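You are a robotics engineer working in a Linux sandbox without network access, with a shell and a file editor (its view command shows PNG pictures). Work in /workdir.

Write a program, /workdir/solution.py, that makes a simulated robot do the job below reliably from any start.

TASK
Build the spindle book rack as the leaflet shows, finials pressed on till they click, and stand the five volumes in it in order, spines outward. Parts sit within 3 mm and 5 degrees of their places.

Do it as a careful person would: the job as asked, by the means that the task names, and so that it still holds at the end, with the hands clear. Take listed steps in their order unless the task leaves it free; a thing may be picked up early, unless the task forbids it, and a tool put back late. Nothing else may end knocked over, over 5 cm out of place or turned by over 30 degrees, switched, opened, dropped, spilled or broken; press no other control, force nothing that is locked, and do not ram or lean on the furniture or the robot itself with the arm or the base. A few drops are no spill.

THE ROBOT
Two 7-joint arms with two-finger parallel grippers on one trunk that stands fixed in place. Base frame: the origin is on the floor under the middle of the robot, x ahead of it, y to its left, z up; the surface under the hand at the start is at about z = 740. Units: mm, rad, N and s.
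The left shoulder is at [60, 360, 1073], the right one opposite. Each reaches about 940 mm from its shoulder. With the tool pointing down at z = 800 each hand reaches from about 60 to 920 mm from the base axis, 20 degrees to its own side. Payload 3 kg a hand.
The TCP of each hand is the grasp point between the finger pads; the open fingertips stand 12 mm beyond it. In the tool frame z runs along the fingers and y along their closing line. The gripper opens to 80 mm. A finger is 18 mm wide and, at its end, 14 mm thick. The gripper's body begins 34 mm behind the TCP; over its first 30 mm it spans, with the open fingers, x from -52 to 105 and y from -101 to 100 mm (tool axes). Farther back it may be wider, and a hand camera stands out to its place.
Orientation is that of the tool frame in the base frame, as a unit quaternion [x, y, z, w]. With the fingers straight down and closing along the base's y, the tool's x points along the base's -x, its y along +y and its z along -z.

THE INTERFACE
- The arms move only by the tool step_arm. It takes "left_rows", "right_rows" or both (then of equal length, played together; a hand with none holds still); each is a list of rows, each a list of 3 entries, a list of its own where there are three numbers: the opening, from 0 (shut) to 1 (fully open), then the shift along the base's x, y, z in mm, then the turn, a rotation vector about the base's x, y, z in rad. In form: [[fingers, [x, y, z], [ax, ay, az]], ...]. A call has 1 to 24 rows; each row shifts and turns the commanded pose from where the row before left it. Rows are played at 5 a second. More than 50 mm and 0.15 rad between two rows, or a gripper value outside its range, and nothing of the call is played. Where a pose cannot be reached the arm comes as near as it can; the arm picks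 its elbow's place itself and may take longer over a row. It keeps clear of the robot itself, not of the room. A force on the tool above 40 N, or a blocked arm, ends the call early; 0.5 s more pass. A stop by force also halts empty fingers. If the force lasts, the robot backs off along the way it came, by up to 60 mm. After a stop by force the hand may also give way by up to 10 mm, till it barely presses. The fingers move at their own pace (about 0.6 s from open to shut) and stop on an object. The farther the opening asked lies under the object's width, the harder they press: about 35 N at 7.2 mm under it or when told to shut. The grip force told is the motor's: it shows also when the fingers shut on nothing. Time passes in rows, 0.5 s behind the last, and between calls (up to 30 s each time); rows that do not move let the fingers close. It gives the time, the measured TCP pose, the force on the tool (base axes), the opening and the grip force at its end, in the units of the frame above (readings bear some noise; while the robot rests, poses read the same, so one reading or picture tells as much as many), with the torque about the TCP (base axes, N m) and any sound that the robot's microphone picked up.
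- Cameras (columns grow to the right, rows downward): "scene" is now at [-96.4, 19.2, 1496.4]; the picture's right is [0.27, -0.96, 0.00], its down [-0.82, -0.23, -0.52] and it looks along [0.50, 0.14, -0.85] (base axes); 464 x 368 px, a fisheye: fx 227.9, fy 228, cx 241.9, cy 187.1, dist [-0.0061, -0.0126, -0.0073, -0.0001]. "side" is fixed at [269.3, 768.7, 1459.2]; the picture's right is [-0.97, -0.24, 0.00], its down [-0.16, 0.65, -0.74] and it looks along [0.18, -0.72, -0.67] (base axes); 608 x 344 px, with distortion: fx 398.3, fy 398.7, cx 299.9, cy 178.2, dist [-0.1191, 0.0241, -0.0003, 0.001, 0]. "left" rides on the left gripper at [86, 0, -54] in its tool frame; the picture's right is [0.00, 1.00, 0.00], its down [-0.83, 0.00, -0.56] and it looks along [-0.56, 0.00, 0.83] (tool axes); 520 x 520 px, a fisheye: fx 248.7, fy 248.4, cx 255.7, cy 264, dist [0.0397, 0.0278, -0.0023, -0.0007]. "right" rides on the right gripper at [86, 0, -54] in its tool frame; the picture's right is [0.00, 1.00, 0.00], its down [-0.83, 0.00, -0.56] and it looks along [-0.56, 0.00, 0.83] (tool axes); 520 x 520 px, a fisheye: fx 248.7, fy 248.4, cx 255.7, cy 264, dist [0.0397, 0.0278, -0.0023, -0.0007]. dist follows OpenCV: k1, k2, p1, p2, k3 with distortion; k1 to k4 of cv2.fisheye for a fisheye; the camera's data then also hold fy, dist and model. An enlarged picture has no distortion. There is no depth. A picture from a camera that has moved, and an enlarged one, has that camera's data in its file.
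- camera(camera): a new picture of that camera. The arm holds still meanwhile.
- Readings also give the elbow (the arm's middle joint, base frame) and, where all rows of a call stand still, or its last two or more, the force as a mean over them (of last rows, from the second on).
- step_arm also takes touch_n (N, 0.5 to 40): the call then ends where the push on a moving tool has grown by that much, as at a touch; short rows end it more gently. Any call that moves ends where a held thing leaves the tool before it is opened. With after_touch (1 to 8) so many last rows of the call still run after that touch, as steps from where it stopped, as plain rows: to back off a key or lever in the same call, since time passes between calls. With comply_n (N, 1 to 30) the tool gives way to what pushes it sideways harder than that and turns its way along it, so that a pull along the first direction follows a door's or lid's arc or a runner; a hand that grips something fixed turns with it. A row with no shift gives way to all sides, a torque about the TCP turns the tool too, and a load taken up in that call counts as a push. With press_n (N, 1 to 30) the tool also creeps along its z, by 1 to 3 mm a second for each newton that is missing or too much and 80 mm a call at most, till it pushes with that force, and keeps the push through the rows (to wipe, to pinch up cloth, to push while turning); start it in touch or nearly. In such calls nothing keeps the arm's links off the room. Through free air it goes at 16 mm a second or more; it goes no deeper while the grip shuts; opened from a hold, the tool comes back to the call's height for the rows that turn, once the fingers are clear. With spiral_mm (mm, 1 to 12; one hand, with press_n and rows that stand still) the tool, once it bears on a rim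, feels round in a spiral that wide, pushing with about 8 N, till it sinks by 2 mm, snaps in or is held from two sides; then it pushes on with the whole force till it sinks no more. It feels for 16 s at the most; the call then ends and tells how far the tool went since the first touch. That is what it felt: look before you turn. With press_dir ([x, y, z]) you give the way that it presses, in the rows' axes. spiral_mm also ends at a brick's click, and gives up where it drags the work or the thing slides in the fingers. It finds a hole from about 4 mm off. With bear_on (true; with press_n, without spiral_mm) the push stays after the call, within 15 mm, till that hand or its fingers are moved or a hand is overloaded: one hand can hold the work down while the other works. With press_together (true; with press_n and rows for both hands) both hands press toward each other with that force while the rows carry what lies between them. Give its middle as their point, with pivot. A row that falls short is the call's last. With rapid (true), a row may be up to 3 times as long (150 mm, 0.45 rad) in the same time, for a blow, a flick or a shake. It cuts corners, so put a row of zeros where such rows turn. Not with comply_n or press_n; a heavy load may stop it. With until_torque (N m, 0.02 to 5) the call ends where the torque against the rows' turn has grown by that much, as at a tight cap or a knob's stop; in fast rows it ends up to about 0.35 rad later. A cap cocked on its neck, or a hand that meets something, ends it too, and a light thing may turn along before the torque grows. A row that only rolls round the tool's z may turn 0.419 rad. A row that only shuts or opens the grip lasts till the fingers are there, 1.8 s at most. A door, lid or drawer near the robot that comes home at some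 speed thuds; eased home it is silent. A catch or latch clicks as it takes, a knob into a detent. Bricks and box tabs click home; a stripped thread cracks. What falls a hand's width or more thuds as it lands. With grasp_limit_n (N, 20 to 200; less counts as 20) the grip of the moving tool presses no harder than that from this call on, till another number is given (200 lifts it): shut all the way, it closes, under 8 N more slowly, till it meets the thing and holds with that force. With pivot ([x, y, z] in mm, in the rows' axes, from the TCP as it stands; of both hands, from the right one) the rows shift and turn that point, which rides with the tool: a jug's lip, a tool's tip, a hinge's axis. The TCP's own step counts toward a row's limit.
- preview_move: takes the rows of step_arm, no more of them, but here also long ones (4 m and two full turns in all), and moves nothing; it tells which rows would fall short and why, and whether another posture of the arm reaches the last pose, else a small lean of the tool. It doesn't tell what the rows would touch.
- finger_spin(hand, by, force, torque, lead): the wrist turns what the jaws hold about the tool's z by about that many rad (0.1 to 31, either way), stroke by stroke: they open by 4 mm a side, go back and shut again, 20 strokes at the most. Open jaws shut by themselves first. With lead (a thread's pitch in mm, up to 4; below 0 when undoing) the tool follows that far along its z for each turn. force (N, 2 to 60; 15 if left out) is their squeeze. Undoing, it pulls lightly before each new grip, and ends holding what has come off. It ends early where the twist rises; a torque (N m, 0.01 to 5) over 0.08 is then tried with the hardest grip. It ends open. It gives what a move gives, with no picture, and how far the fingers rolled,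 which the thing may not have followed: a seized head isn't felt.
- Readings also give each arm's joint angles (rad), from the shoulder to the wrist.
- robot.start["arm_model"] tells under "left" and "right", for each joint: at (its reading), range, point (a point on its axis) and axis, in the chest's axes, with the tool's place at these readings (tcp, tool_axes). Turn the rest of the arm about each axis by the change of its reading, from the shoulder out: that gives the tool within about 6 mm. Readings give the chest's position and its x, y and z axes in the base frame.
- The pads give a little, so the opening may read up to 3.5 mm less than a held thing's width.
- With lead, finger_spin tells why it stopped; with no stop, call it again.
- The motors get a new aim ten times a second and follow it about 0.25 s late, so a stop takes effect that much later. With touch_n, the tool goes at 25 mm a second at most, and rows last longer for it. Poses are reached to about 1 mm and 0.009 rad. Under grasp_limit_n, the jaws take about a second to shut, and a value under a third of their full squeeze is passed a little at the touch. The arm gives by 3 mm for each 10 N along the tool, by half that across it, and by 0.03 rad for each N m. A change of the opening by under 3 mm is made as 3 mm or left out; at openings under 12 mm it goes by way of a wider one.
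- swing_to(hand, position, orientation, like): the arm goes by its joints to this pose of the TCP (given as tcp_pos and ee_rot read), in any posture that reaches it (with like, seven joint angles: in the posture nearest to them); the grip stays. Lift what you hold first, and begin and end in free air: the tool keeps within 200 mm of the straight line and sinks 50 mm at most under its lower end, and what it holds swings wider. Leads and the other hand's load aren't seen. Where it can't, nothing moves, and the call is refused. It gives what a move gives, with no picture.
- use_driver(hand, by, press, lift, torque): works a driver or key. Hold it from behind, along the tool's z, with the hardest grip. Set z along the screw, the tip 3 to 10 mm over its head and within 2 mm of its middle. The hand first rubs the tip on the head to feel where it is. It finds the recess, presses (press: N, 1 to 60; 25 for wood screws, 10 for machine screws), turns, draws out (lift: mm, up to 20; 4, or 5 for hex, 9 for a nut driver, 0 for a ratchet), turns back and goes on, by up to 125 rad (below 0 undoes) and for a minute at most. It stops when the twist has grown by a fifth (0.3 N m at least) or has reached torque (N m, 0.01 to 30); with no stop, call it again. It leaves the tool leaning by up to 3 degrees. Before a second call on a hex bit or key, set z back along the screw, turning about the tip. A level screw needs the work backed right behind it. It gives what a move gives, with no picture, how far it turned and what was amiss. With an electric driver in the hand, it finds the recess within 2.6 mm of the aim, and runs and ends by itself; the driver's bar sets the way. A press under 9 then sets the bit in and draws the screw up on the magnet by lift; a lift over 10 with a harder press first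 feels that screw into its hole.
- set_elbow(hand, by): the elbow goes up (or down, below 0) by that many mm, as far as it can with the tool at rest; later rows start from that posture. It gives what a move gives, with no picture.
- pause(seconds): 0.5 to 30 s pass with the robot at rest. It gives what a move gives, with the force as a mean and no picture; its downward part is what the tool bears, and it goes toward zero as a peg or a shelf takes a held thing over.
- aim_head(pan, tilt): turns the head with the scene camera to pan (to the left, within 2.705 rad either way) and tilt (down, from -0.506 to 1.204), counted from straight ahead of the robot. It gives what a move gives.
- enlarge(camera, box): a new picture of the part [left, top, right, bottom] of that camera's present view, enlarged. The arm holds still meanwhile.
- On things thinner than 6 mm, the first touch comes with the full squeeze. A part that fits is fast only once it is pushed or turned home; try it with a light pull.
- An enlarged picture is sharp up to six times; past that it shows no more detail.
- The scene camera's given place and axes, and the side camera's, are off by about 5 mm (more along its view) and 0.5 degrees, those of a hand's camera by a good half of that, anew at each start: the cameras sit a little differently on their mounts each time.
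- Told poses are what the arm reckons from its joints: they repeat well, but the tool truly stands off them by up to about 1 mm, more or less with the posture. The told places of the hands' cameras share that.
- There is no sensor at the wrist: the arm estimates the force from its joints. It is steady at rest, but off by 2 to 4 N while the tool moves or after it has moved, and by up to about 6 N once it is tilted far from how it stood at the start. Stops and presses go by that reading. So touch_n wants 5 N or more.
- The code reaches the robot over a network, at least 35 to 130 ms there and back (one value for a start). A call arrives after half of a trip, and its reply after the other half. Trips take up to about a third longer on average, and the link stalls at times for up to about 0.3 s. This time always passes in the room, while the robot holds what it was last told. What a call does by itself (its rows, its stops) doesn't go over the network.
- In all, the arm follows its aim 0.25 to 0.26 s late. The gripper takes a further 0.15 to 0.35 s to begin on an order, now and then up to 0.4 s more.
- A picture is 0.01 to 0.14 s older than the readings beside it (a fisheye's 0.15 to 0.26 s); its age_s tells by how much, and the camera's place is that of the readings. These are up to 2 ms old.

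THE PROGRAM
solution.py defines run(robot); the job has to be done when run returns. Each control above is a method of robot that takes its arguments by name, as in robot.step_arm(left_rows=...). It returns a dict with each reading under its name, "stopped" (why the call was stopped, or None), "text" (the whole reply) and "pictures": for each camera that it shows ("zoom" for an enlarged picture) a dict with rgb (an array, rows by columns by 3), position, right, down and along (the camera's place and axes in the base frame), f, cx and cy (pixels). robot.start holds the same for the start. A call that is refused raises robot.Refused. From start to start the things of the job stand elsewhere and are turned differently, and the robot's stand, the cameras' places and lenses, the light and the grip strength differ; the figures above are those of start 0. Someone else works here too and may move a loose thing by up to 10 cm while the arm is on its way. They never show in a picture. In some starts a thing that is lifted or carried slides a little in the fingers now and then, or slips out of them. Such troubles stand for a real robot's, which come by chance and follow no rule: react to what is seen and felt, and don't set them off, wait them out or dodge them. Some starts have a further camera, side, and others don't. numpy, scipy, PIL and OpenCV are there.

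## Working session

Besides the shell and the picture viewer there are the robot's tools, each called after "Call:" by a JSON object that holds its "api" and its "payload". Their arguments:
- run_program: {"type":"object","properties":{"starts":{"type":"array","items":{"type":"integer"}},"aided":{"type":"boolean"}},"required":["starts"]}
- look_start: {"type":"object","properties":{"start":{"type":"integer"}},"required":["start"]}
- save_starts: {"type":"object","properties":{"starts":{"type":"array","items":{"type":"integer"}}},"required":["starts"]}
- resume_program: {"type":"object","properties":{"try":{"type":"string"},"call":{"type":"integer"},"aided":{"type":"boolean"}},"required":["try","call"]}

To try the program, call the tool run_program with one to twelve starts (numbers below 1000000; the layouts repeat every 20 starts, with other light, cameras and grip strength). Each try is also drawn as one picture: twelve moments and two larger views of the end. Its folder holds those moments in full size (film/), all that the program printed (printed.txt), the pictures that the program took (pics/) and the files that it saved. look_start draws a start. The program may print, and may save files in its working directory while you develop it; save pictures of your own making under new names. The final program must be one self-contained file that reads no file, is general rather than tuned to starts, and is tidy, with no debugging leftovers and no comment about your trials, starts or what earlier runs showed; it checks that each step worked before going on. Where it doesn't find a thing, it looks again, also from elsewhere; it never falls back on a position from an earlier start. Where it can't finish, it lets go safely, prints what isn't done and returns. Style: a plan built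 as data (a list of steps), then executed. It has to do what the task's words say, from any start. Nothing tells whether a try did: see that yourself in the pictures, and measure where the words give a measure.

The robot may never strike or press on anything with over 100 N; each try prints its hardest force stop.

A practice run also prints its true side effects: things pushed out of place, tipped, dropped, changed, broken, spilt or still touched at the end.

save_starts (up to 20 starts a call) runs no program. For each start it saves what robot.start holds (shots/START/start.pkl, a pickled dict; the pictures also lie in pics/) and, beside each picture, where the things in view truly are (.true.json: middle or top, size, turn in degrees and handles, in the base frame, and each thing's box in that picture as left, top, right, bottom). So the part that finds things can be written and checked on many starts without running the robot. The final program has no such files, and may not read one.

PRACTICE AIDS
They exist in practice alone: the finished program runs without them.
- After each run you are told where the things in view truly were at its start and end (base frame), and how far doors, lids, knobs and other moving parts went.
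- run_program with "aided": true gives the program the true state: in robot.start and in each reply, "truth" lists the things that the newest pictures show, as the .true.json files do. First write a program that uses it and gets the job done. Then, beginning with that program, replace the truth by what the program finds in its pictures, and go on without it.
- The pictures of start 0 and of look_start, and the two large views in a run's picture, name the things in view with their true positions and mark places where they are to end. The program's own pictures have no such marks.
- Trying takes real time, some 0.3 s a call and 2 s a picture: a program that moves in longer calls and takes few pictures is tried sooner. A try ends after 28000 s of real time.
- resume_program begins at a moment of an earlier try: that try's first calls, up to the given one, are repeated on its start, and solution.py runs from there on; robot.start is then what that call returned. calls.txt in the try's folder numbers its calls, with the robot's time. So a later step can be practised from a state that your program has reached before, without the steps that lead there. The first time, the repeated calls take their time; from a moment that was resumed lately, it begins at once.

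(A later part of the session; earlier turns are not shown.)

```bash
cd /workdir && cat dev/src/32_fit.py dev/src/25_parts.py
```

```text
def edge_steps(view, spots, normals, contrasts, reach, keep=6):
    """The strongest steps in colour across each edge: how far out they lie (pixels) and their weights."""
    half = int(np.clip(reach.max(), 6, 70))
    offsets = np.arange(-half - 2, half + 3)
    line = spots[:, None] + offsets[:, None] * normals[:, None]
    along = normals[:, None, ::-1] * (1, -1)
    colours = np.mean([view.sample(line + aside * along) for aside in (-2, 0, 2)], 0)
    steps = colours[:, :-2] - colours[:, 2:]
    size = length(steps * (1, 2, 2))
    known = contrasts.any(1)[:, None]
    score = np.where(known, np.maximum(np.einsum("nki,ni->nk", steps, contrasts), 0) + 0.25 * size, 0.6 * size)
    before, peak, after = score[:, :-2], score[:, 1:-1], score[:, 2:]
    places = offsets[2:-2] + np.clip(0.5 * (before - after) / np.minimum(before - 2 * peak + after, -1e-6), -0.5, 0.5)
    weights = peak ** 2 / (peak ** 2 + 0.09 ** 2) * (0.6 + 0.4 * np.minimum(peak / 0.4, 1))
    weights *= (peak >= before) & (peak > after) & (np.abs(places) < reach[:, None])
    order = np.argsort(-weights, 1)[:, :keep]
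    return np.take_along_axis(places, order, 1), np.take_along_axis(weights, order, 1)


def gather(staging, guess, spread):
    """For every edge that shows: how the unknowns move it, the steps found near it, and how big a mm is there."""
    sightings = staging(guess * spread)
    nudged = [staging((guess + 0.01 * e) * spread) for e in np.eye(len(spread))]
    found = []
    for k, (view, shape, pose, screens) in enumerate(sightings):
        edges = shape.outline(where(inverse(pose)))
        local = moved(edges, pose)
        points = apply(view.pose, local[:, 0])
        shown = view.covers(points) & ~screens.hide(points, view.eye)
        shown &= length(np.cross(local[:, 1], unit(local[:, 0]))) > 0.25
        if shown.sum() >= 4:
            edges, local = edges[shown], local[shown]
            spots = pixels(view.lens, local[:, 0])
            normals = unit(pixels(view.lens, local[:, 0] + 0.1 * local[:, 1]) - spots)[:, ::-1] * (1, -1)
            outward = pixels(view.lens, local[:, 0] + 0.1 * local[:, 2]) - spots
            normals *= np.where((normals * outward).sum(1) < 0, -1, 1)[:, None]
            slopes = np.stack([((pixels(view.lens, apply(other[k][2], edges[:, 0])) - spots) * normals).sum(1) * 100
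                               for other in nudged], 1)
            found.append((view, spots, normals, edges[:, 5], slopes, view.lens["f"] / length(local[:, 0])))
    return found


def adjust(staging, spread):
    """The unknowns that best lay the staged shapes' edges on the pictures, and the share of the edges that are then
    met. staging(unknowns) lists (view, shape, its pose in the camera's frame, what may hide it);
    spread tells how far each unknown is likely to lie from 0."""
    guess, support = np.zeros(len(spread)), 0.0
    for width, tries in ((1.0, 700), (0.25, 60)):
        found = gather(staging, guess, spread)
        if not found:
            break
        steps = [edge_steps(view, spots, normals, contrasts, 2.6 * width * length(slopes) + 4)
                 for view, spots, normals, contrasts, slopes, _ in found]
        places, weights = (np.concatenate(part).astype(np.float32) for part in zip(*steps))
        contrasts, slopes, scales = (np.concatenate([f[k] for f in found]) for k in (3, 4, 5))
        fine = np.maximum(0.7, 0.3 * scales)
        trust = min(0.5, 40 * len(found) / len(places))

        def meet(changes, blur):
            misses = places - (changes @ slopes.T).astype(np.float32)[..., None]
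            return misses, weights * np.exp(-0.5 * (misses / blur[:, None].astype(np.float32)) ** 2)

        def merit(changes, blur):
            met = meet(changes, blur)[1].max(-1)
            return trust * np.log(met + 0.15).sum(1) - 0.5 * ((guess + changes) ** 2).sum(1)

        changes = np.random.default_rng(0).normal(0, width, (tries, len(spread))) * (np.arange(tries) > 0)[:, None]
        rough = np.hypot(fine, 0.2 * width * length(slopes))
        changes = changes[np.argsort(-merit(changes, rough))[:8]]
        for share in (1, 1, 0.7, 0.7, 0.45, 0.45, 0.25, 0.25, 0.1, 0.1, 0, 0, 0):
            blur = fine + share * (rough - fine)
            misses, met = meet(changes, blur)
            met = trust * met / (met.sum(-1, keepdims=True) + 0.15) / blur[:, None] ** 2
            system = np.einsum("sn,ni,nj->sij", met.sum(-1), slopes, slopes, optimize=True) + np.eye(len(spread))
            changes += np.linalg.solve(system, ((met * misses).sum(-1) @ slopes - guess - changes)[..., None])[..., 0]
        change = changes[np.argmax(merit(changes, fine))]
        guess = guess + change
        known = contrasts.any(1)
        support = float(meet(change[None], 2 * fine)[1].max(-1)[0, known].sum() / max(known.sum(), 12))
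    return guess * spread, support


SEEN, GLIMPSED = 0.55, 0.4  # the support from which on a shape counts as found, and as being where it should be


@dataclass
class Match:
    """A pose for a shape, and the share of its edges that the pictures bear out."""
    pose: np.ndarray
    support: float


def best(matches):
    return max(matches, key=lambda match: match.support, default=Match(np.eye(4), 0.0))


def ranked(matches):
    return sorted(matches, key=lambda match: -match.support)


def fit(shape, pose, views, spread, screens=Boxes()):
    """Moves a shape onto what the views show. spread holds its doubt: mm along, and degrees about, its own axes."""
    spread = np.r_[spread[:3], np.radians(spread[3:])]
    free = np.eye(6)[spread > 0]
    cameras = [(view, inverse(view.pose) @ pose, view.blinds + screens) for view in views]

    def staging(unknowns):
        change = nudge(unknowns @ free)
        return [(view, shape, seen @ change, hiding) for view, seen, hiding in cameras]

    unknowns, support = adjust(staging, spread[spread > 0])
    return Match(pose @ nudge(unknowns @ free), support)


def refit(shape, pose, views, spread, starts, screens=Boxes()):
    """Fits a shape that is most likely still at this pose, but may have moved: about as far as one of the starts."""
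    steady = fit(shape, pose, views, np.minimum(spread, (0.8, 0.8, 0.8, 0.4, 0.4, 0.4)), screens)
    shifted = max((fit(shape, pose @ start, views, spread, screens) for start in starts),
                  key=lambda match: match.support - (distance(match.pose, pose) + angle(match.pose, pose) / 2) / 200)
    return shifted if shifted.support > steady.support + 0.04 else steady


# ---------------------------------------------------------------- the parts
# A part's frame has its origin in the middle of its foot, z up, and x across the way it is gripped (along it for a
# rail). The base's x runs to the right and its y to the back, seen from its label.

TABLE = 740.0
POSTS = [(-101.5, 56), (101.5, 56), (-101.5, -56), (101.5, -56)]
SLOTS = [(u, -8) for u in (-58.8, -19.6, 19.6, 58.8)]
COVERS = {"red": (0, 1, -0.1), "blue": (0, -0.6, -0.8), "yellow": (0, 0.3, 0.95), "green": (0, -0.9, 0.4),
          "purple": (0, 0.35, -0.95)}

BASE = Shape(
    Boxes.spanning((-124, 124, -78, 78, 0, 15), (-118.5, 118.5, -72.5, 72.5, 15, 32.5)),
    prism(oblong(118.5, 72.6), 15.5, 34, MAHOGANY, 9)
    + [e for post in POSTS for e in patch(circle(6.1, *post), 33.2, DARK)]
    + [e for slot in SLOTS for e in patch(oblong(6.45, 45.4, *slot), 33.2, DARK)])

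SPINDLE = Shape.lathed(
    Boxes.spanning((-6, 6, -6, 6, 0, 14), (-9, 9, -9, 9, 14, 72), (-4, 4, -4, 4, 72, 96)),
    ([(0, 4.9), (1.2, 5.9), (14, 5.9)], (0.5, 0, 1)),
    ([(14, 8.7), (20, 8.9), (24.5, 6.8), (36, 8.4), (56, 6.9), (62, 8.8), (71.8, 8.8)], MAHOGANY),
    ([(71.8, 3.9), (94, 3.9), (96, 2.8)], (0.3, 0.7, 1.5)))

FINIAL = Shape.lathed(
    Boxes.spanning((-9, 9, -9, 9, 0, 13), (-10, 10, -10, 10, 13, 29.5)),
    ([(0, 9), (11.3, 9), (13.3, 7.05), (17.3, 9.3), (18.1, 9.7), (19.1, 10), (20.1, 10.1), (21.8, 10), (23, 9.7),
      (24, 9.4), (25, 8.9), (25.9, 8.3), (26.7, 7.3), (27.4, 5.9), (28.2, 3.2), (29.4, 0.1)], BRASS))
BALL = shift(z=20.1)  # where the finial is widest
ON_ITS_SIDE = shift(-14.6, 0, 9) @ turn(Y, 87)
PIN = Shape.lathed(Boxes(), ([(0.5, 3.9), (8, 3.9), (10, 2.8)], (0, 0.7, 1.5)))  # as far as it stands over the rails


def divider_shape():
    angles = np.radians(np.linspace(0, 90, 5))
    corner = np.c_[np.cos(angles), np.sin(angles)] * 18 + (26.8, 57.8)
    outline = np.r_[[(-44.8, 0.2), (44.8, 0.2)], corner, corner[::-1] * (-1, 1)]
    shape = Shape(Boxes.spanning((-45, 45, 0, 76, -6, 6)), prism(outline, -5.9, 5.9, (0.3, 2, 0), 9, 8),
                  cores=Boxes.spanning((-43, 43, 2, 62, -4.5, 4.5), (-32, 32, 2, 74, -4.5, 4.5)))
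    return shape.at(frame(rotation=np.array([Y, Z, X]).T))


def rail_shape(hole, laps):
    """A rail with a hole that far to either side. laps gives, for each halved end, the heights that it spans."""
    low, high = (side * (hole - 9 if side in laps else hole + 9.1) for side in (-1, 1))
    edges = prism(oblong((high - low) / 2, 9.1, (high + low) / 2), 0, 14, BEECH)
    spans = [(low, high, -9, 9, 0, 14)]
    for side, (foot, top) in laps.items():
        edges = [e for e in edges if side * e[0, 0] < hole - 9.1 or not foot <= e[0, 2] <= top]
        edges += [e for e in prism(oblong(9.1, 9.1, side * hole), foot, top, BEECH, 6) if side * e[0, 0] > hole - 9]
        spans.append((side * (hole - 12), side * (hole + 9), -9, 9, foot, top))
    for side in (-1, 1):
        edges += patch(circle(4.3, side * hole, 0, 12), laps.get(side, (0, 14))[1] - 0.3, DARK)
    return Shape(Boxes.spanning(*spans), edges, cores=Boxes.spanning(*spans).grown(-1.5))


def book_shape(cover):
    """A volume. Its few edges that run across are set closer, as they alone tell how far back it stands."""
    coarse, fine = (prism(oblong(11.8, 50), 0, 142, np.multiply(cover, 1.5) + (-0.3, 0, 0), step)
                    + patch(oblong(9.95, 47.7, 0, 0.6), 139, BRIGHT, 0.7 * step) for step in (12, 2.2))
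    edges = [e for e in coarse if abs(e[1, 0]) < 0.5]
    edges += [e for e in fine if abs(e[1, 0]) > 0.5 and abs(e[0, 0]) < 9.5 and e[0, 1] < 49.9 and e[0, 2] < 141]
    return Shape(Boxes.spanning((-12, 12, -50, 50, 0, 142)), edges, cores=Boxes.spanning((-10, 10, -48, 48, 2, 136)))


def holder_shape(half_x, half_y, height):
    return Shape(Boxes.spanning((-half_x, half_x, -half_y, half_y, 0, height)),
                 prism(oblong(half_x, half_y), 0, height, SLATE, 12))


def pad_shape(side):
    """The dark pad of a finger, in the tool's frame with the jaws shut."""
    edges = [edge((9, side * y, 10.2), Y, Z, X, Z, DARK) for y in np.linspace(1.5, 8.5, 5)]
    edges += [edge((9, side * 9.5, z), Z, side * Y, X, X, DARK) for z in np.linspace(-3, 9, 7)]
    edges += [edge((-9, side * y, -4.65), Y, -Z, -Z, -X, DARK) for y in np.linspace(1, 6, 4)]
    return Shape(Boxes(), edges)


DIVIDER, BOOK = divider_shape(), book_shape((0, 0, 0))
LONG_RAIL, SHORT_RAIL = rail_shape(101.5, {-1: (0, 7), 1: (0, 7)}), rail_shape(56, {1: (7, 14)})
PADS = {side: pad_shape(side) for side in (-1, 1)}

# The leaflet's frame lies in the middle of its foot, with x to the back. It leans, it is known by its drawing of the
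# rack from above, and it stands before a wall.
LEAFLET = Shape(
    Boxes.spanning((-213, 213, 0, 312, -100, 0)),
    patch(oblong(54.6, 33.7, 100.3, 48.4), 0, DARK)
    + [e for k in range(-2, 3) for e in patch(oblong(4.3, 20.3, 100.3 + 17.3 * k, 45.2), 0, BRIGHT, 10)],
).at(turn(Y, 11) @ frame(rotation=np.array([-Y, Z, -X]).T))
WALL = Shape(Boxes.spanning((0, 600, -430, 1500, 0, 1500)),
             [edge((0, y, 0), Y, -X, Z, Z, (0, -1, -2)) for y in np.linspace(-370, -250, 25)]).at(shift(97.5))


@dataclass(eq=False)
class Grip:
    """A way to hold a part: the tool's pose in the part's frame, and the width between the jaws."""
    pose: np.ndarray
    width: float
    cost: float = 0.0  # how much worse than the best way it is
    play: float = 9.0  # how much wider than the part the jaws stand to take it


@dataclass(eq=False)
class Kind:
    """What is known of one kind of part. Heights count from its seat in the rack."""
    shape: Shape
    period: float  # the turn about z after which it looks the same
    grips: list
    mouth: float  # the height at which it begins to enter
    releases: tuple  # heights at which it may be let go
    leans: tuple  # how it may lie after a fall, in degrees about y
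    stages: list  # poses on the table, each with the grips that bring it there; each leads on to the one before it
    rolls: tuple = (0,)  # how else it may lie, in degrees about x

    def __post_init__(self):
        self.rest, grips = self.stages[0]
        self.stages[0] = self.rest, self.grips + grips

    def turns(self):
        return np.array([turn(Z, yaw) for yaw in np.arange(0, 360, self.period)])

    def guises(self):
        """The turns after which it fills about the same room: onto a rail's other faces, or end for end."""
        middle = shift(*self.shape.boxes.middle())
        turns = (itertools.product(range(0, 360, 90), np.arange(0, self.period, 180)) if any(self.rolls) else
                 [(0, 0)] + [(180, 0)] * (self.shape is DIVIDER))
        return [middle @ turn(X, roll) @ turn(Z, yaw) @ inverse(middle) for roll, yaw in turns]


def top_grips(width, height, yaws, tilts, offsets=(0,), cost=0.0):
    """Grips from above; a tilted hand holds higher, as one corner of its fingers reaches lower."""
    return [Grip(pointing((offset, 0, height + abs(tilt) / 15), yaw, tilt), width,
                 cost + abs(tilt) / 10 + abs(offset) / 25)
            for yaw in yaws for tilt in tilts for offset in offsets]


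def at_ends(grips, offset):
    """These grips on a board, moved toward either of its ends."""
    return [Grip(shift(y=y) @ grip.pose, grip.width, grip.cost + 3) for grip in grips for y in (-offset, offset)]


def shallow(grips, by=5.0, play=3.5):
    """These grips as a last resort: less deep, and with the jaws hardly wider than the part."""
    return [Grip(grip.pose @ shift(z=-by), grip.width, grip.cost + 10, play) for grip in grips]


def low_grips(rest, width, spots, yaws, tilts, cost=0.0):
    """Grips on a part in this rest, at spots of the table, the fingertips just off it. The first tilt is best."""
    return [Grip(inverse(rest) @ pointing((*spot[:2], 14.5 + min(abs(tilt) / 12, 2)), yaw, tilt), width,
                 cost + abs(tilt - tilts[0]) / 15) for spot in spots for yaw in yaws for tilt in tilts]


def finial_grips(tilts):
    """Grips on a lying finial from all sides: on its ball, keeping off the collar, or from its ball to its foot."""
    grips, centre = [], where(ON_ITS_SIDE @ BALL)
    for skew in np.linspace(-45, 45, 13):
        along = turn(Z, skew)[:3, 0]
        grips += low_grips(ON_ITS_SIDE, 20, [centre + along * abs(skew) / 9], (skew, skew + 180), tilts, abs(skew) / 10)
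        ball, foot = centre + 9.7 * along, where(ON_ITS_SIDE) - 9 * np.sign(skew) * Y
        grips += low_grips(ON_ITS_SIDE, round((ball - foot) @ along), [(ball + foot) / 2], (skew - 90, skew + 90),
                           tilts, 4)
    return grips


TILTS = (0, -15, -30, 15)
UPRIGHT = np.eye(4)
FLAT_DIVIDER, DIVIDER_ON_EDGE = shift(-38, 0, 6) @ turn(Y, 90), shift(0, 38, 45) @ turn(X, 90)
LYING_SPINDLE = shift(-48, 0, 8.9) @ turn(Y, 90)
KINDS = {
    "divider": Kind(
        DIVIDER, 180, top_grips(12, 65, [90], TILTS) + top_grips(12, 70, [90], TILTS, cost=1), 16, (1, 5),
        (0, 16, 35, 55, 74, 90),
        [(UPRIGHT, at_ends(top_grips(12, 67, [90], TILTS), 24) + shallow(top_grips(12, 70, [90], TILTS))
          + [Grip(pointing((0, np.sign(tilt) * 29, 60), 90, tilt), 12, 4) for tilt in (45, -45)]),
         (DIVIDER_ON_EDGE, low_grips(FLAT_DIVIDER, 76, [(0, 0)], (90, -90), (48, 54, 42, -35))
          + [Grip(pointing((0, np.sign(tilt) * 31, 14), 90, tilt), 12, 4) for tilt in (135, -135)]),
         (FLAT_DIVIDER, low_grips(FLAT_DIVIDER, 76, [(0, 0), (0, 20), (0, -20)], (90, -90), (0, -20, 20))
          + shallow(low_grips(FLAT_DIVIDER, 76, [(0, 0), (0, 20), (0, -20)], (90, -90), (0, -20, 20))))]),
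    "spindle": Kind(
        SPINDLE, 15, top_grips(8, 87, [0], TILTS) + top_grips(8, 94, [0], TILTS, cost=1), 14, (1, 4, 7),
        (0, 22, 42, 60, 76, 90, 105, 122, 140),
        [(UPRIGHT, low_grips(LYING_SPINDLE, 17.6, [(21, 0)], [0], (48, 54, 42), 3)
          + low_grips(LYING_SPINDLE, 17.6, [(21, 0)], [180], [-35], 4)),
         (LYING_SPINDLE, low_grips(LYING_SPINDLE, 17.6, [(-31, 0), (19, 0)], (0, 180), (0, -20, -35, 20, 35, 50))
          + shallow(low_grips(LYING_SPINDLE, 17.6, [(-31, 0), (19, 0)], (0, 180), (0, -20, 20)), 3, 6))]),
    "long rail": Kind(
        LONG_RAIL, 180, top_grips(18, 14.5, [0], (0, -15, 15), (0, -30, 30)), 24, (1, 6, 12), (0, 8, 16, 26),
        [(UPRIGHT, top_grips(18, 14.5, [0], (0, -25, 25), (-55, 55, -80, 80)))], (0, 90)),
    "short rail": Kind(
        SHORT_RAIL, 360, top_grips(18, 14.5, [0, 180], (0, -15, 15), (0, -20, 20)), 24, (1, 6, 11), (0, 10, 22, 36),
        [(UPRIGHT, top_grips(18, 14.5, [0, 180], (0, -25, 25), (-38, 38, -54, 54)))], (0, 90)),
    "finial": Kind(
        FINIAL, 15, low_grips(ON_ITS_SIDE, 20, [where(ON_ITS_SIDE @ BALL)], [0], (48, 54, 42)), 10, (0,), (87, 0),
        [(ON_ITS_SIDE, finial_grips((0, -15, -25, -35, 22)) + shallow(finial_grips((0, -20)), 3.5, 6))]),
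    **{colour + " volume": Kind(
        book_shape(cover), 360, top_grips(24, 136, [90, -90], TILTS) + top_grips(24, 141, [90, -90], TILTS, cost=1.5),
        60, (1,), (0, 12, -12, 25, -25), [(UPRIGHT, at_ends(top_grips(24, 137, [90, -90], TILTS), 38))])
       for colour, cover in COVERS.items()},
}

# Each holder with what it holds, and where.
HOLDERS = {
    "divider": (holder_shape(94.7, 55.7, 13.5), DIVIDER, [shift(x, 0, 6) for x in (-72, -24, 24, 72)]),
    "spindle": (holder_shape(95, 21.7, 17.5), SPINDLE, [shift(x, 0, 8) for x in (-75, -25, 25, 75)]),
    "volume": (holder_shape(87.8, 126.9, 15), BOOK,
               [shift(x, y, 6) for x, y in ((-66, 68), (0, 68), (66, 68), (-33, -68), (33, -68))]),
}


@dataclass(eq=False)
class Seat:
    """A place in the rack, in the base's frame, and the kind of part that belongs there."""
    name: str
    part: str
    pose: np.ndarray

    def holds(self, error):
        """Whether a part sits right that is seen to be off its place by this error. None can sit too low, a finial on
        its pin cannot be off to a side, and a volume in its bay hardly can."""
        if error is None:
            return False
        middle = KINDS[self.part].shape.boxes.middle()
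        x, y, z = apply(error, middle) - middle
        if self.part == "finial":
            return np.hypot(x, y) < 7 and z < 2.8
        if "volume" in self.part:
            x, y = 0.6 * x, 1.15 * y
        return length((x, y, max(z, 0))) < 2.8 and angle(error, np.eye(4)) < 4.5


CORNERS = ["back left", "back right", "front left", "front right"]
DIVIDER_SEATS = [Seat(f"divider {k + 1}", "divider", shift(*slot, 18)) for k, slot in enumerate(SLOTS)]
SPINDLE_SEATS = [Seat(f"{corner} spindle", "spindle", shift(*post, 20)) for corner, post in zip(CORNERS, POSTS)]
RAIL_SEATS = [Seat("back rail", "long rail", shift(0, 56, 92)),
              Seat("left rail", "short rail", flat(-101.5, 0, 92, 90)),
              Seat("right rail", "short rail", flat(101.5, 0, 92, 90))]
FINIAL_SEATS = [Seat(f"{corner} finial", "finial", shift(*post, 106)) for corner, post in zip(CORNERS, POSTS)]
VOLUME_SEATS = [Seat(f"volume {k + 1}", colour + " volume", shift(39.2 * (k - 2), -7.6, 34))
                for k, colour in enumerate(COVERS)]
SEATS = DIVIDER_SEATS + SPINDLE_SEATS + RAIL_SEATS + FINIAL_SEATS + VOLUME_SEATS
```

```bash
cd /workdir && cat dev/src/45_hand.py && sed -n 315,392p dev/src/60_job.py
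```

```text
class Trouble(Exception):
    """A step did not go as planned."""


class Cramped(Trouble):
    """There is no room for a step."""


class Hand:
    """One arm with its gripper and camera."""

    def __init__(self, robot, name):
        self.robot, self.name = robot, name
        self.kinematics = Kinematics(robot.start["arm_model"][name], np.array(robot.start["chest position"]))
        self.side = self.kinematics.side
        self.home = pointing((160, 720 * self.side, 1020), 75 * self.side)
        self.other_arm = PARKED_ARM.at(flat(60, -360 * self.side, 0, -60 * self.side))
        self.read(robot.start)
        self.opening = min(self.gap, 80.0)
        self.lens = robot.start["pictures"][name]
        self.mount = inverse(self.pose) @ camera_pose(self.lens)  # the camera's pose in the tool's frame
        self.clicks = 0  # how many it has heard
        self.setbacks = []  # tool poses at which it came to grief, each with how much to shun it
        self.clearance = 2.0  # the least gap to other things that a plan may leave
        self.load = None  # the thing in the jaws
        self.held = None  # its pose in the tool's frame
        self.knocked = False  # whether it has met something since it was taken
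        self.width = 0.0  # of what the jaws were last shut on
        self.source = None  # the way back to where it was taken

    def read(self, reply):
        self.reply = reply
        self.pose = frame(reply[self.name + "_tcp_pos"], Rotation.from_quat(reply[self.name + "_ee_rot"]).as_matrix())
        self.gap = reply[self.name + "_finger_gap"]
        self.angles = np.array(reply[self.name + "_joint angles"])

    def rows(self, poses):
        """The rows that lead through these poses, counted from where the tool truly is."""
        return {self.name + "_rows": [
            [self.opening / 80, (where(b) - where(a)).tolist(), rotvec(b[:3, :3] @ a[:3, :3].T).tolist()]
            for a, b in zip([self.pose, *poses], poses)]}

    def reaches(self, *legs):
        """Whether the robot itself expects to get through these legs of poses."""
        every = sum(map(len, legs)) // (25 - len(legs)) + 1
        some = [pose for leg in legs for pose in leg[::-every][::-1]]
        return "fall short" not in self.robot.preview_move(**self.rows(some))["text"]

    def play(self, poses, **options):
        """Goes through the poses, one a row. Gives the reason for a stop, if there was one."""
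        start = self.pose
        for first in range(0, len(poses), 24):
            some = poses[first:first + 24]
            self.read(self.robot.step_arm(**self.rows(some), **options))
            self.clicks += any(sound in str(self.reply.get("heard")) for sound in ("snap", "click"))
            if self.dropped():
                raise Trouble(f"the {self.load.part} slipped out of the jaws")
            if self.reply["stopped"]:
                self.knocked = True
                return self.reply["stopped"]
            if "out of reach" in self.reply["text"] and distance(self.pose, some[-1]) + angle(self.pose, some[-1]) > 4:
                self.retrace([start, *poses[:first + len(some)]])
                self.give_up(poses[-1], f"the {self.name} arm does not reach that far")
        return None

    def retrace(self, poses):
        """Goes some way back along these poses, from the one at which the arm got stuck."""
        stuck = np.argmin([distance(self.pose, pose) + angle(self.pose, pose) for pose in poses])
        back = poses[max(stuck - 1, 0)::-1]
        self.read(self.robot.step_arm(**self.rows((self.kinematics.between(self.pose, back[0]) + back[1:])[:24])))

    def give_up(self, pose, reason, cost=np.inf):
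        self.setbacks.append((pose, cost))
        raise Trouble(reason)

    def line(self, goal, step=25.0, **options):
        return self.play(self.kinematics.between(self.pose, goal, step) + [goal], **options)

    def feel_to(self, goal, step, force, slack):
        """Goes toward goal until a touch, and gives whether it got within slack of it."""
        return not self.line(goal, step, touch_n=force) or distance(self.pose, goal) < slack

    def rise(self, by, step=15.0):
        return self.line(shift(z=by) @ self.pose, step)

    def set_fingers(self, opening, **options):
        self.opening = float(np.clip(opening, 0, 80))
        self.play([self.pose], **options)

    def settle(self):
        self.read(self.robot.pause(seconds=0.5))

    def posture(self):
        """The joint angles that the planning counts on for the present pose."""
        return self.kinematics.solve(self.pose)[0][0]

    def strays(self):
        return abs(self.angles - self.posture())[2] > 0.5

    def lift_elbow(self):
        self.read(self.robot.set_elbow(hand=self.name, by=400))

    def swing_back(self):
        """Takes the posture that is counted on; meanwhile the tool leaves its place a little."""
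        with contextlib.suppress(self.robot.Refused):
            self.read(self.robot.swing_to(hand=self.name, position=where(self.pose).tolist(),
                                          like=self.posture().tolist(), orientation=self.reply[self.name + "_ee_rot"]))

    def body(self):
        """The room that the hand takes, with its load, in the tool's frame."""
        body = PALM + fingers(max(self.gap, self.opening))
        return body + self.load.kind.shape.boxes.at(self.held) if self.load else body

    def upright_at(self, position):
        """A pose at or near this position that points down as steeply as the arm's reach allows."""
        poses = np.array([pointing(position + ahead * X, 0, tilt)
                          for ahead in (0, 40, -40, 80, -80, 160, -160) for tilt in (0, -10, -20, -30)])
        return poses[np.argmax(self.kinematics.solve(poses)[1] > 0.15)]

    def framing(self, pose, points):
        """The pose, drawn toward the camera's side as far as it takes for these points to show."""
        poses = [shift(*far * unit(pose[:3, 0] * (1, 1, 0))) @ pose for far in range(0, 81, 20)]
        rows = [pixels(self.lens, apply(inverse(pose @ self.mount), points))[:, 1].min() for pose in poses]
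        return poses[np.argmax(np.greater(rows, 20))]

    def look(self, points=None):
        """A new view, enlarged to these points if there are any. It also shows how the load sits."""
        self.settle()  # pictures lag
        if points is None:
            picture = self.robot.camera(camera=self.name)["pictures"][self.name]
        else:
            spots = pixels(self.lens, apply(inverse(self.pose @ self.mount), points))
            size = self.lens["rgb"].shape[1::-1]
            middle, half = (spots.max(0) + spots.min(0)) / 2, np.maximum(np.ptp(spots, axis=0) / 2, 40)
            low = np.clip(middle - half, 0, np.subtract(size, 80))
            box = [*low, *np.clip(middle + half, low + 80, size)]
            picture = self.robot.enlarge(camera=self.name, box=[float(v) for v in box])["pictures"]["zoom"]
        view = View(picture, self.pose, self.mount, (PALM[:1].grown(-1) + fingers(self.gap).grown(0.5)).at(self.pose))
        if self.load:
            self.measure_load(view)
            view.blinds += self.load.kind.shape.boxes.grown(1).at(self.load.pose)
        return view

    def load_pose(self):
        return self.pose @ self.held

    def dropped(self):
        return self.load and self.gap < self.width / 2

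    def measure_load(self, view):
        """Finds how the load sits in the jaws: it may have slid along them and turned about their closing line."""
        if self.load.kind.shape is FINIAL:
            self.measure_finial(view)
        else:
            self.measure_part(view)
        self.load.pose = self.load_pose()

    def measure_finial(self, view):
        ball = self.load_pose() @ BALL
        if view.enlarged and view.covers(apply(ball, [(0, -9, -9), (0, 9, -9)])).all():
            found = refit(FINIAL.at(inverse(BALL)), ball, [view], (3, 0.7, 2, 2.5, 6, 0),
                          [turn(Y, swing) for swing in (0, -15, 15)])
            change = inverse(ball) @ found.pose
            change[0, 3] *= abs(change[0, 3] - 1) > 3  # only its size tells how far it is from the camera, and not well
            if found.support > SEEN:
                self.held = self.held @ BALL @ change @ inverse(BALL)

    def measure_part(self, view):
        """Left to itself a part only slides straight down; it takes a knock to shift it otherwise or to turn it."""
        down = unit(-self.pose[2, :3] * (1, 0, 1))
        slide = self.pose @ frame(rotation=np.array([np.cross(Y, down), Y, down]).T)
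        held = inverse(slide) @ self.load_pose()
        starts = [shift(z=far) for far in (0, 6, 12, 18)] + [turn(Y, swing) for swing in (-6, 6) if self.knocked]
        spread = (1.5, 0.3, 2.5, 0, 2, 0) if self.knocked else (0, 0.3, 2.5, 0, 0, 0)
        found = refit(self.load.kind.shape.at(held), slide, [view], spread, starts)
        if found.support > GLIMPSED and abs(apply(inverse(slide), where(found.pose))[1]) < 1.5:
            self.held = inverse(self.pose) @ found.pose @ held


        if not hand.feel_to(world.rack @ hook, 5, 8, 4):
            raise Trouble("the fingers met something behind the base")
        tools = rack_path(world.rack, shift(-HOOK_PLAY - 6) @ goal) @ hook
        hand.play(list(tools), touch_n=35)
        world.move_rack(shift(HOOK_PLAY + 5) @ flat(*where(hand.pose @ inverse(hook))[:2], TABLE, heading(goal)))
        hand.line(shift(HOOK_PLAY + 2) @ hand.pose)
        hand.rise(100)
        self.watch_rack(hand)

    def push(self, thing, way):
        """Pushes a thing over the table with the fingers behind it."""
        hand, motion = way.hand, way.target @ inverse(thing.pose)
        tool = self.approach(thing, way, way.grip.width)
        if not hand.feel_to(tool, 3, 6, 2.5):
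            hand.give_up(tool, f"the fingers did not get behind the {thing.part}", 3)
        start = hand.pose
        hand.line(motion @ start, 8, touch_n=15)
        thing.pose = shift(*where(hand.pose)[:2] - where(start)[:2]) @ thing.pose
        hand.rise(LOOK_RISE)
        self.sight(hand, thing)

    def roll(self, thing, way):
        """Rolls a rail onto its next face: a fingertip bears on its edge and follows it down as the foot slips back."""
        hand, edge, height = way.hand, inverse(thing.pose) @ way.target, way.target[2, 3] - TABLE
        tool = self.approach(thing, way, way.grip.width)
        if not hand.feel_to(tool, 3, 6, 2.5):
            hand.give_up(tool, f"the finger did not get onto the {thing.part}", 3)
        pivot = thing.pose @ edge @ shift(z=-height)
        arc = np.array([apply(pivot @ turn(Y, swing), (-ROLL_HOLD, 0, height)) for swing in (0, 0, *range(0, 71, 7))])
        hand.play([shift(*point - arc[0] - 3 * Z) @ tool for point in arc], touch_n=20)
        thing.pose = pivot @ shift(-8) @ turn(Y, 90) @ inverse(pivot) @ thing.pose
        hand.rise(LOOK_RISE + 10)
        self.sight(hand, thing)

    def tip(self, thing):
        """Tips a divider in its holder away from one that has fallen against it; gives whether that was done."""
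        way = way_to_tip(self.world, self.hands, thing)
        if way.cost == np.inf:
            return False
        hand, drag = way.hand, 76 * (way.target - thing.pose)[:2, 2]
        tool = self.approach(thing, way, 0)
        if not hand.feel_to(tool, 3, 6, 2.5):
            hand.give_up(tool, "the fingers did not get onto the divider", 3)
        hand.play([shift(*share * drag, -2.5) @ tool for share in (0, *np.linspace(0, 1, 7))], touch_n=20)
        hand.rise(LOOK_RISE)
        thing.pose = way.target
        find_leaning(self.world, self.views_of(thing.boxes.grown(12)), thing)
        return True

    def stir(self, thing):
        """When nothing else has helped, pushes a fallen thing some way, each time another, for it to lie otherwise."""
        standing = thing.boxes.corners()[:, 2].max() > TABLE + 60 and thing.pose[2, 2] > 0.9
        if self.hands[0].clearance < 0 and not standing:
            way = way_to_push(self.world, self.hands, thing, anyhow=True)
            if way.cost < np.inf:
                way.hand.setbacks.append((way.tool, 12))
                self.push(thing, way)

    def right(self, thing):
        """Gets a rolled rail a face nearer to its foot; gives whether that was done."""
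        if way_to_roll(self.world, self.hands, thing).cost == np.inf:
            take, leave = way_to_lay(self.world, self.hands, thing)
            if take.cost < np.inf:
                self.relocate(thing, take, leave)
        way = way_to_roll(self.world, self.hands, thing)
        if way.cost < np.inf:
            self.roll(thing, way)
        return way.cost < np.inf

    def put_within_reach(self, thing, later, seat):
        """Moves a thing such that, in the later world, it can be taken to this seat; gives whether that was done."""
        world = self.world
        if thing.rolled:
            return self.right(thing)
        if not world.lodged(thing) and not can_take(world, self.hands, thing):
            way = way_to_push(world, self.hands, thing)
            if way.cost < np.inf:
                self.push(thing, way)
```

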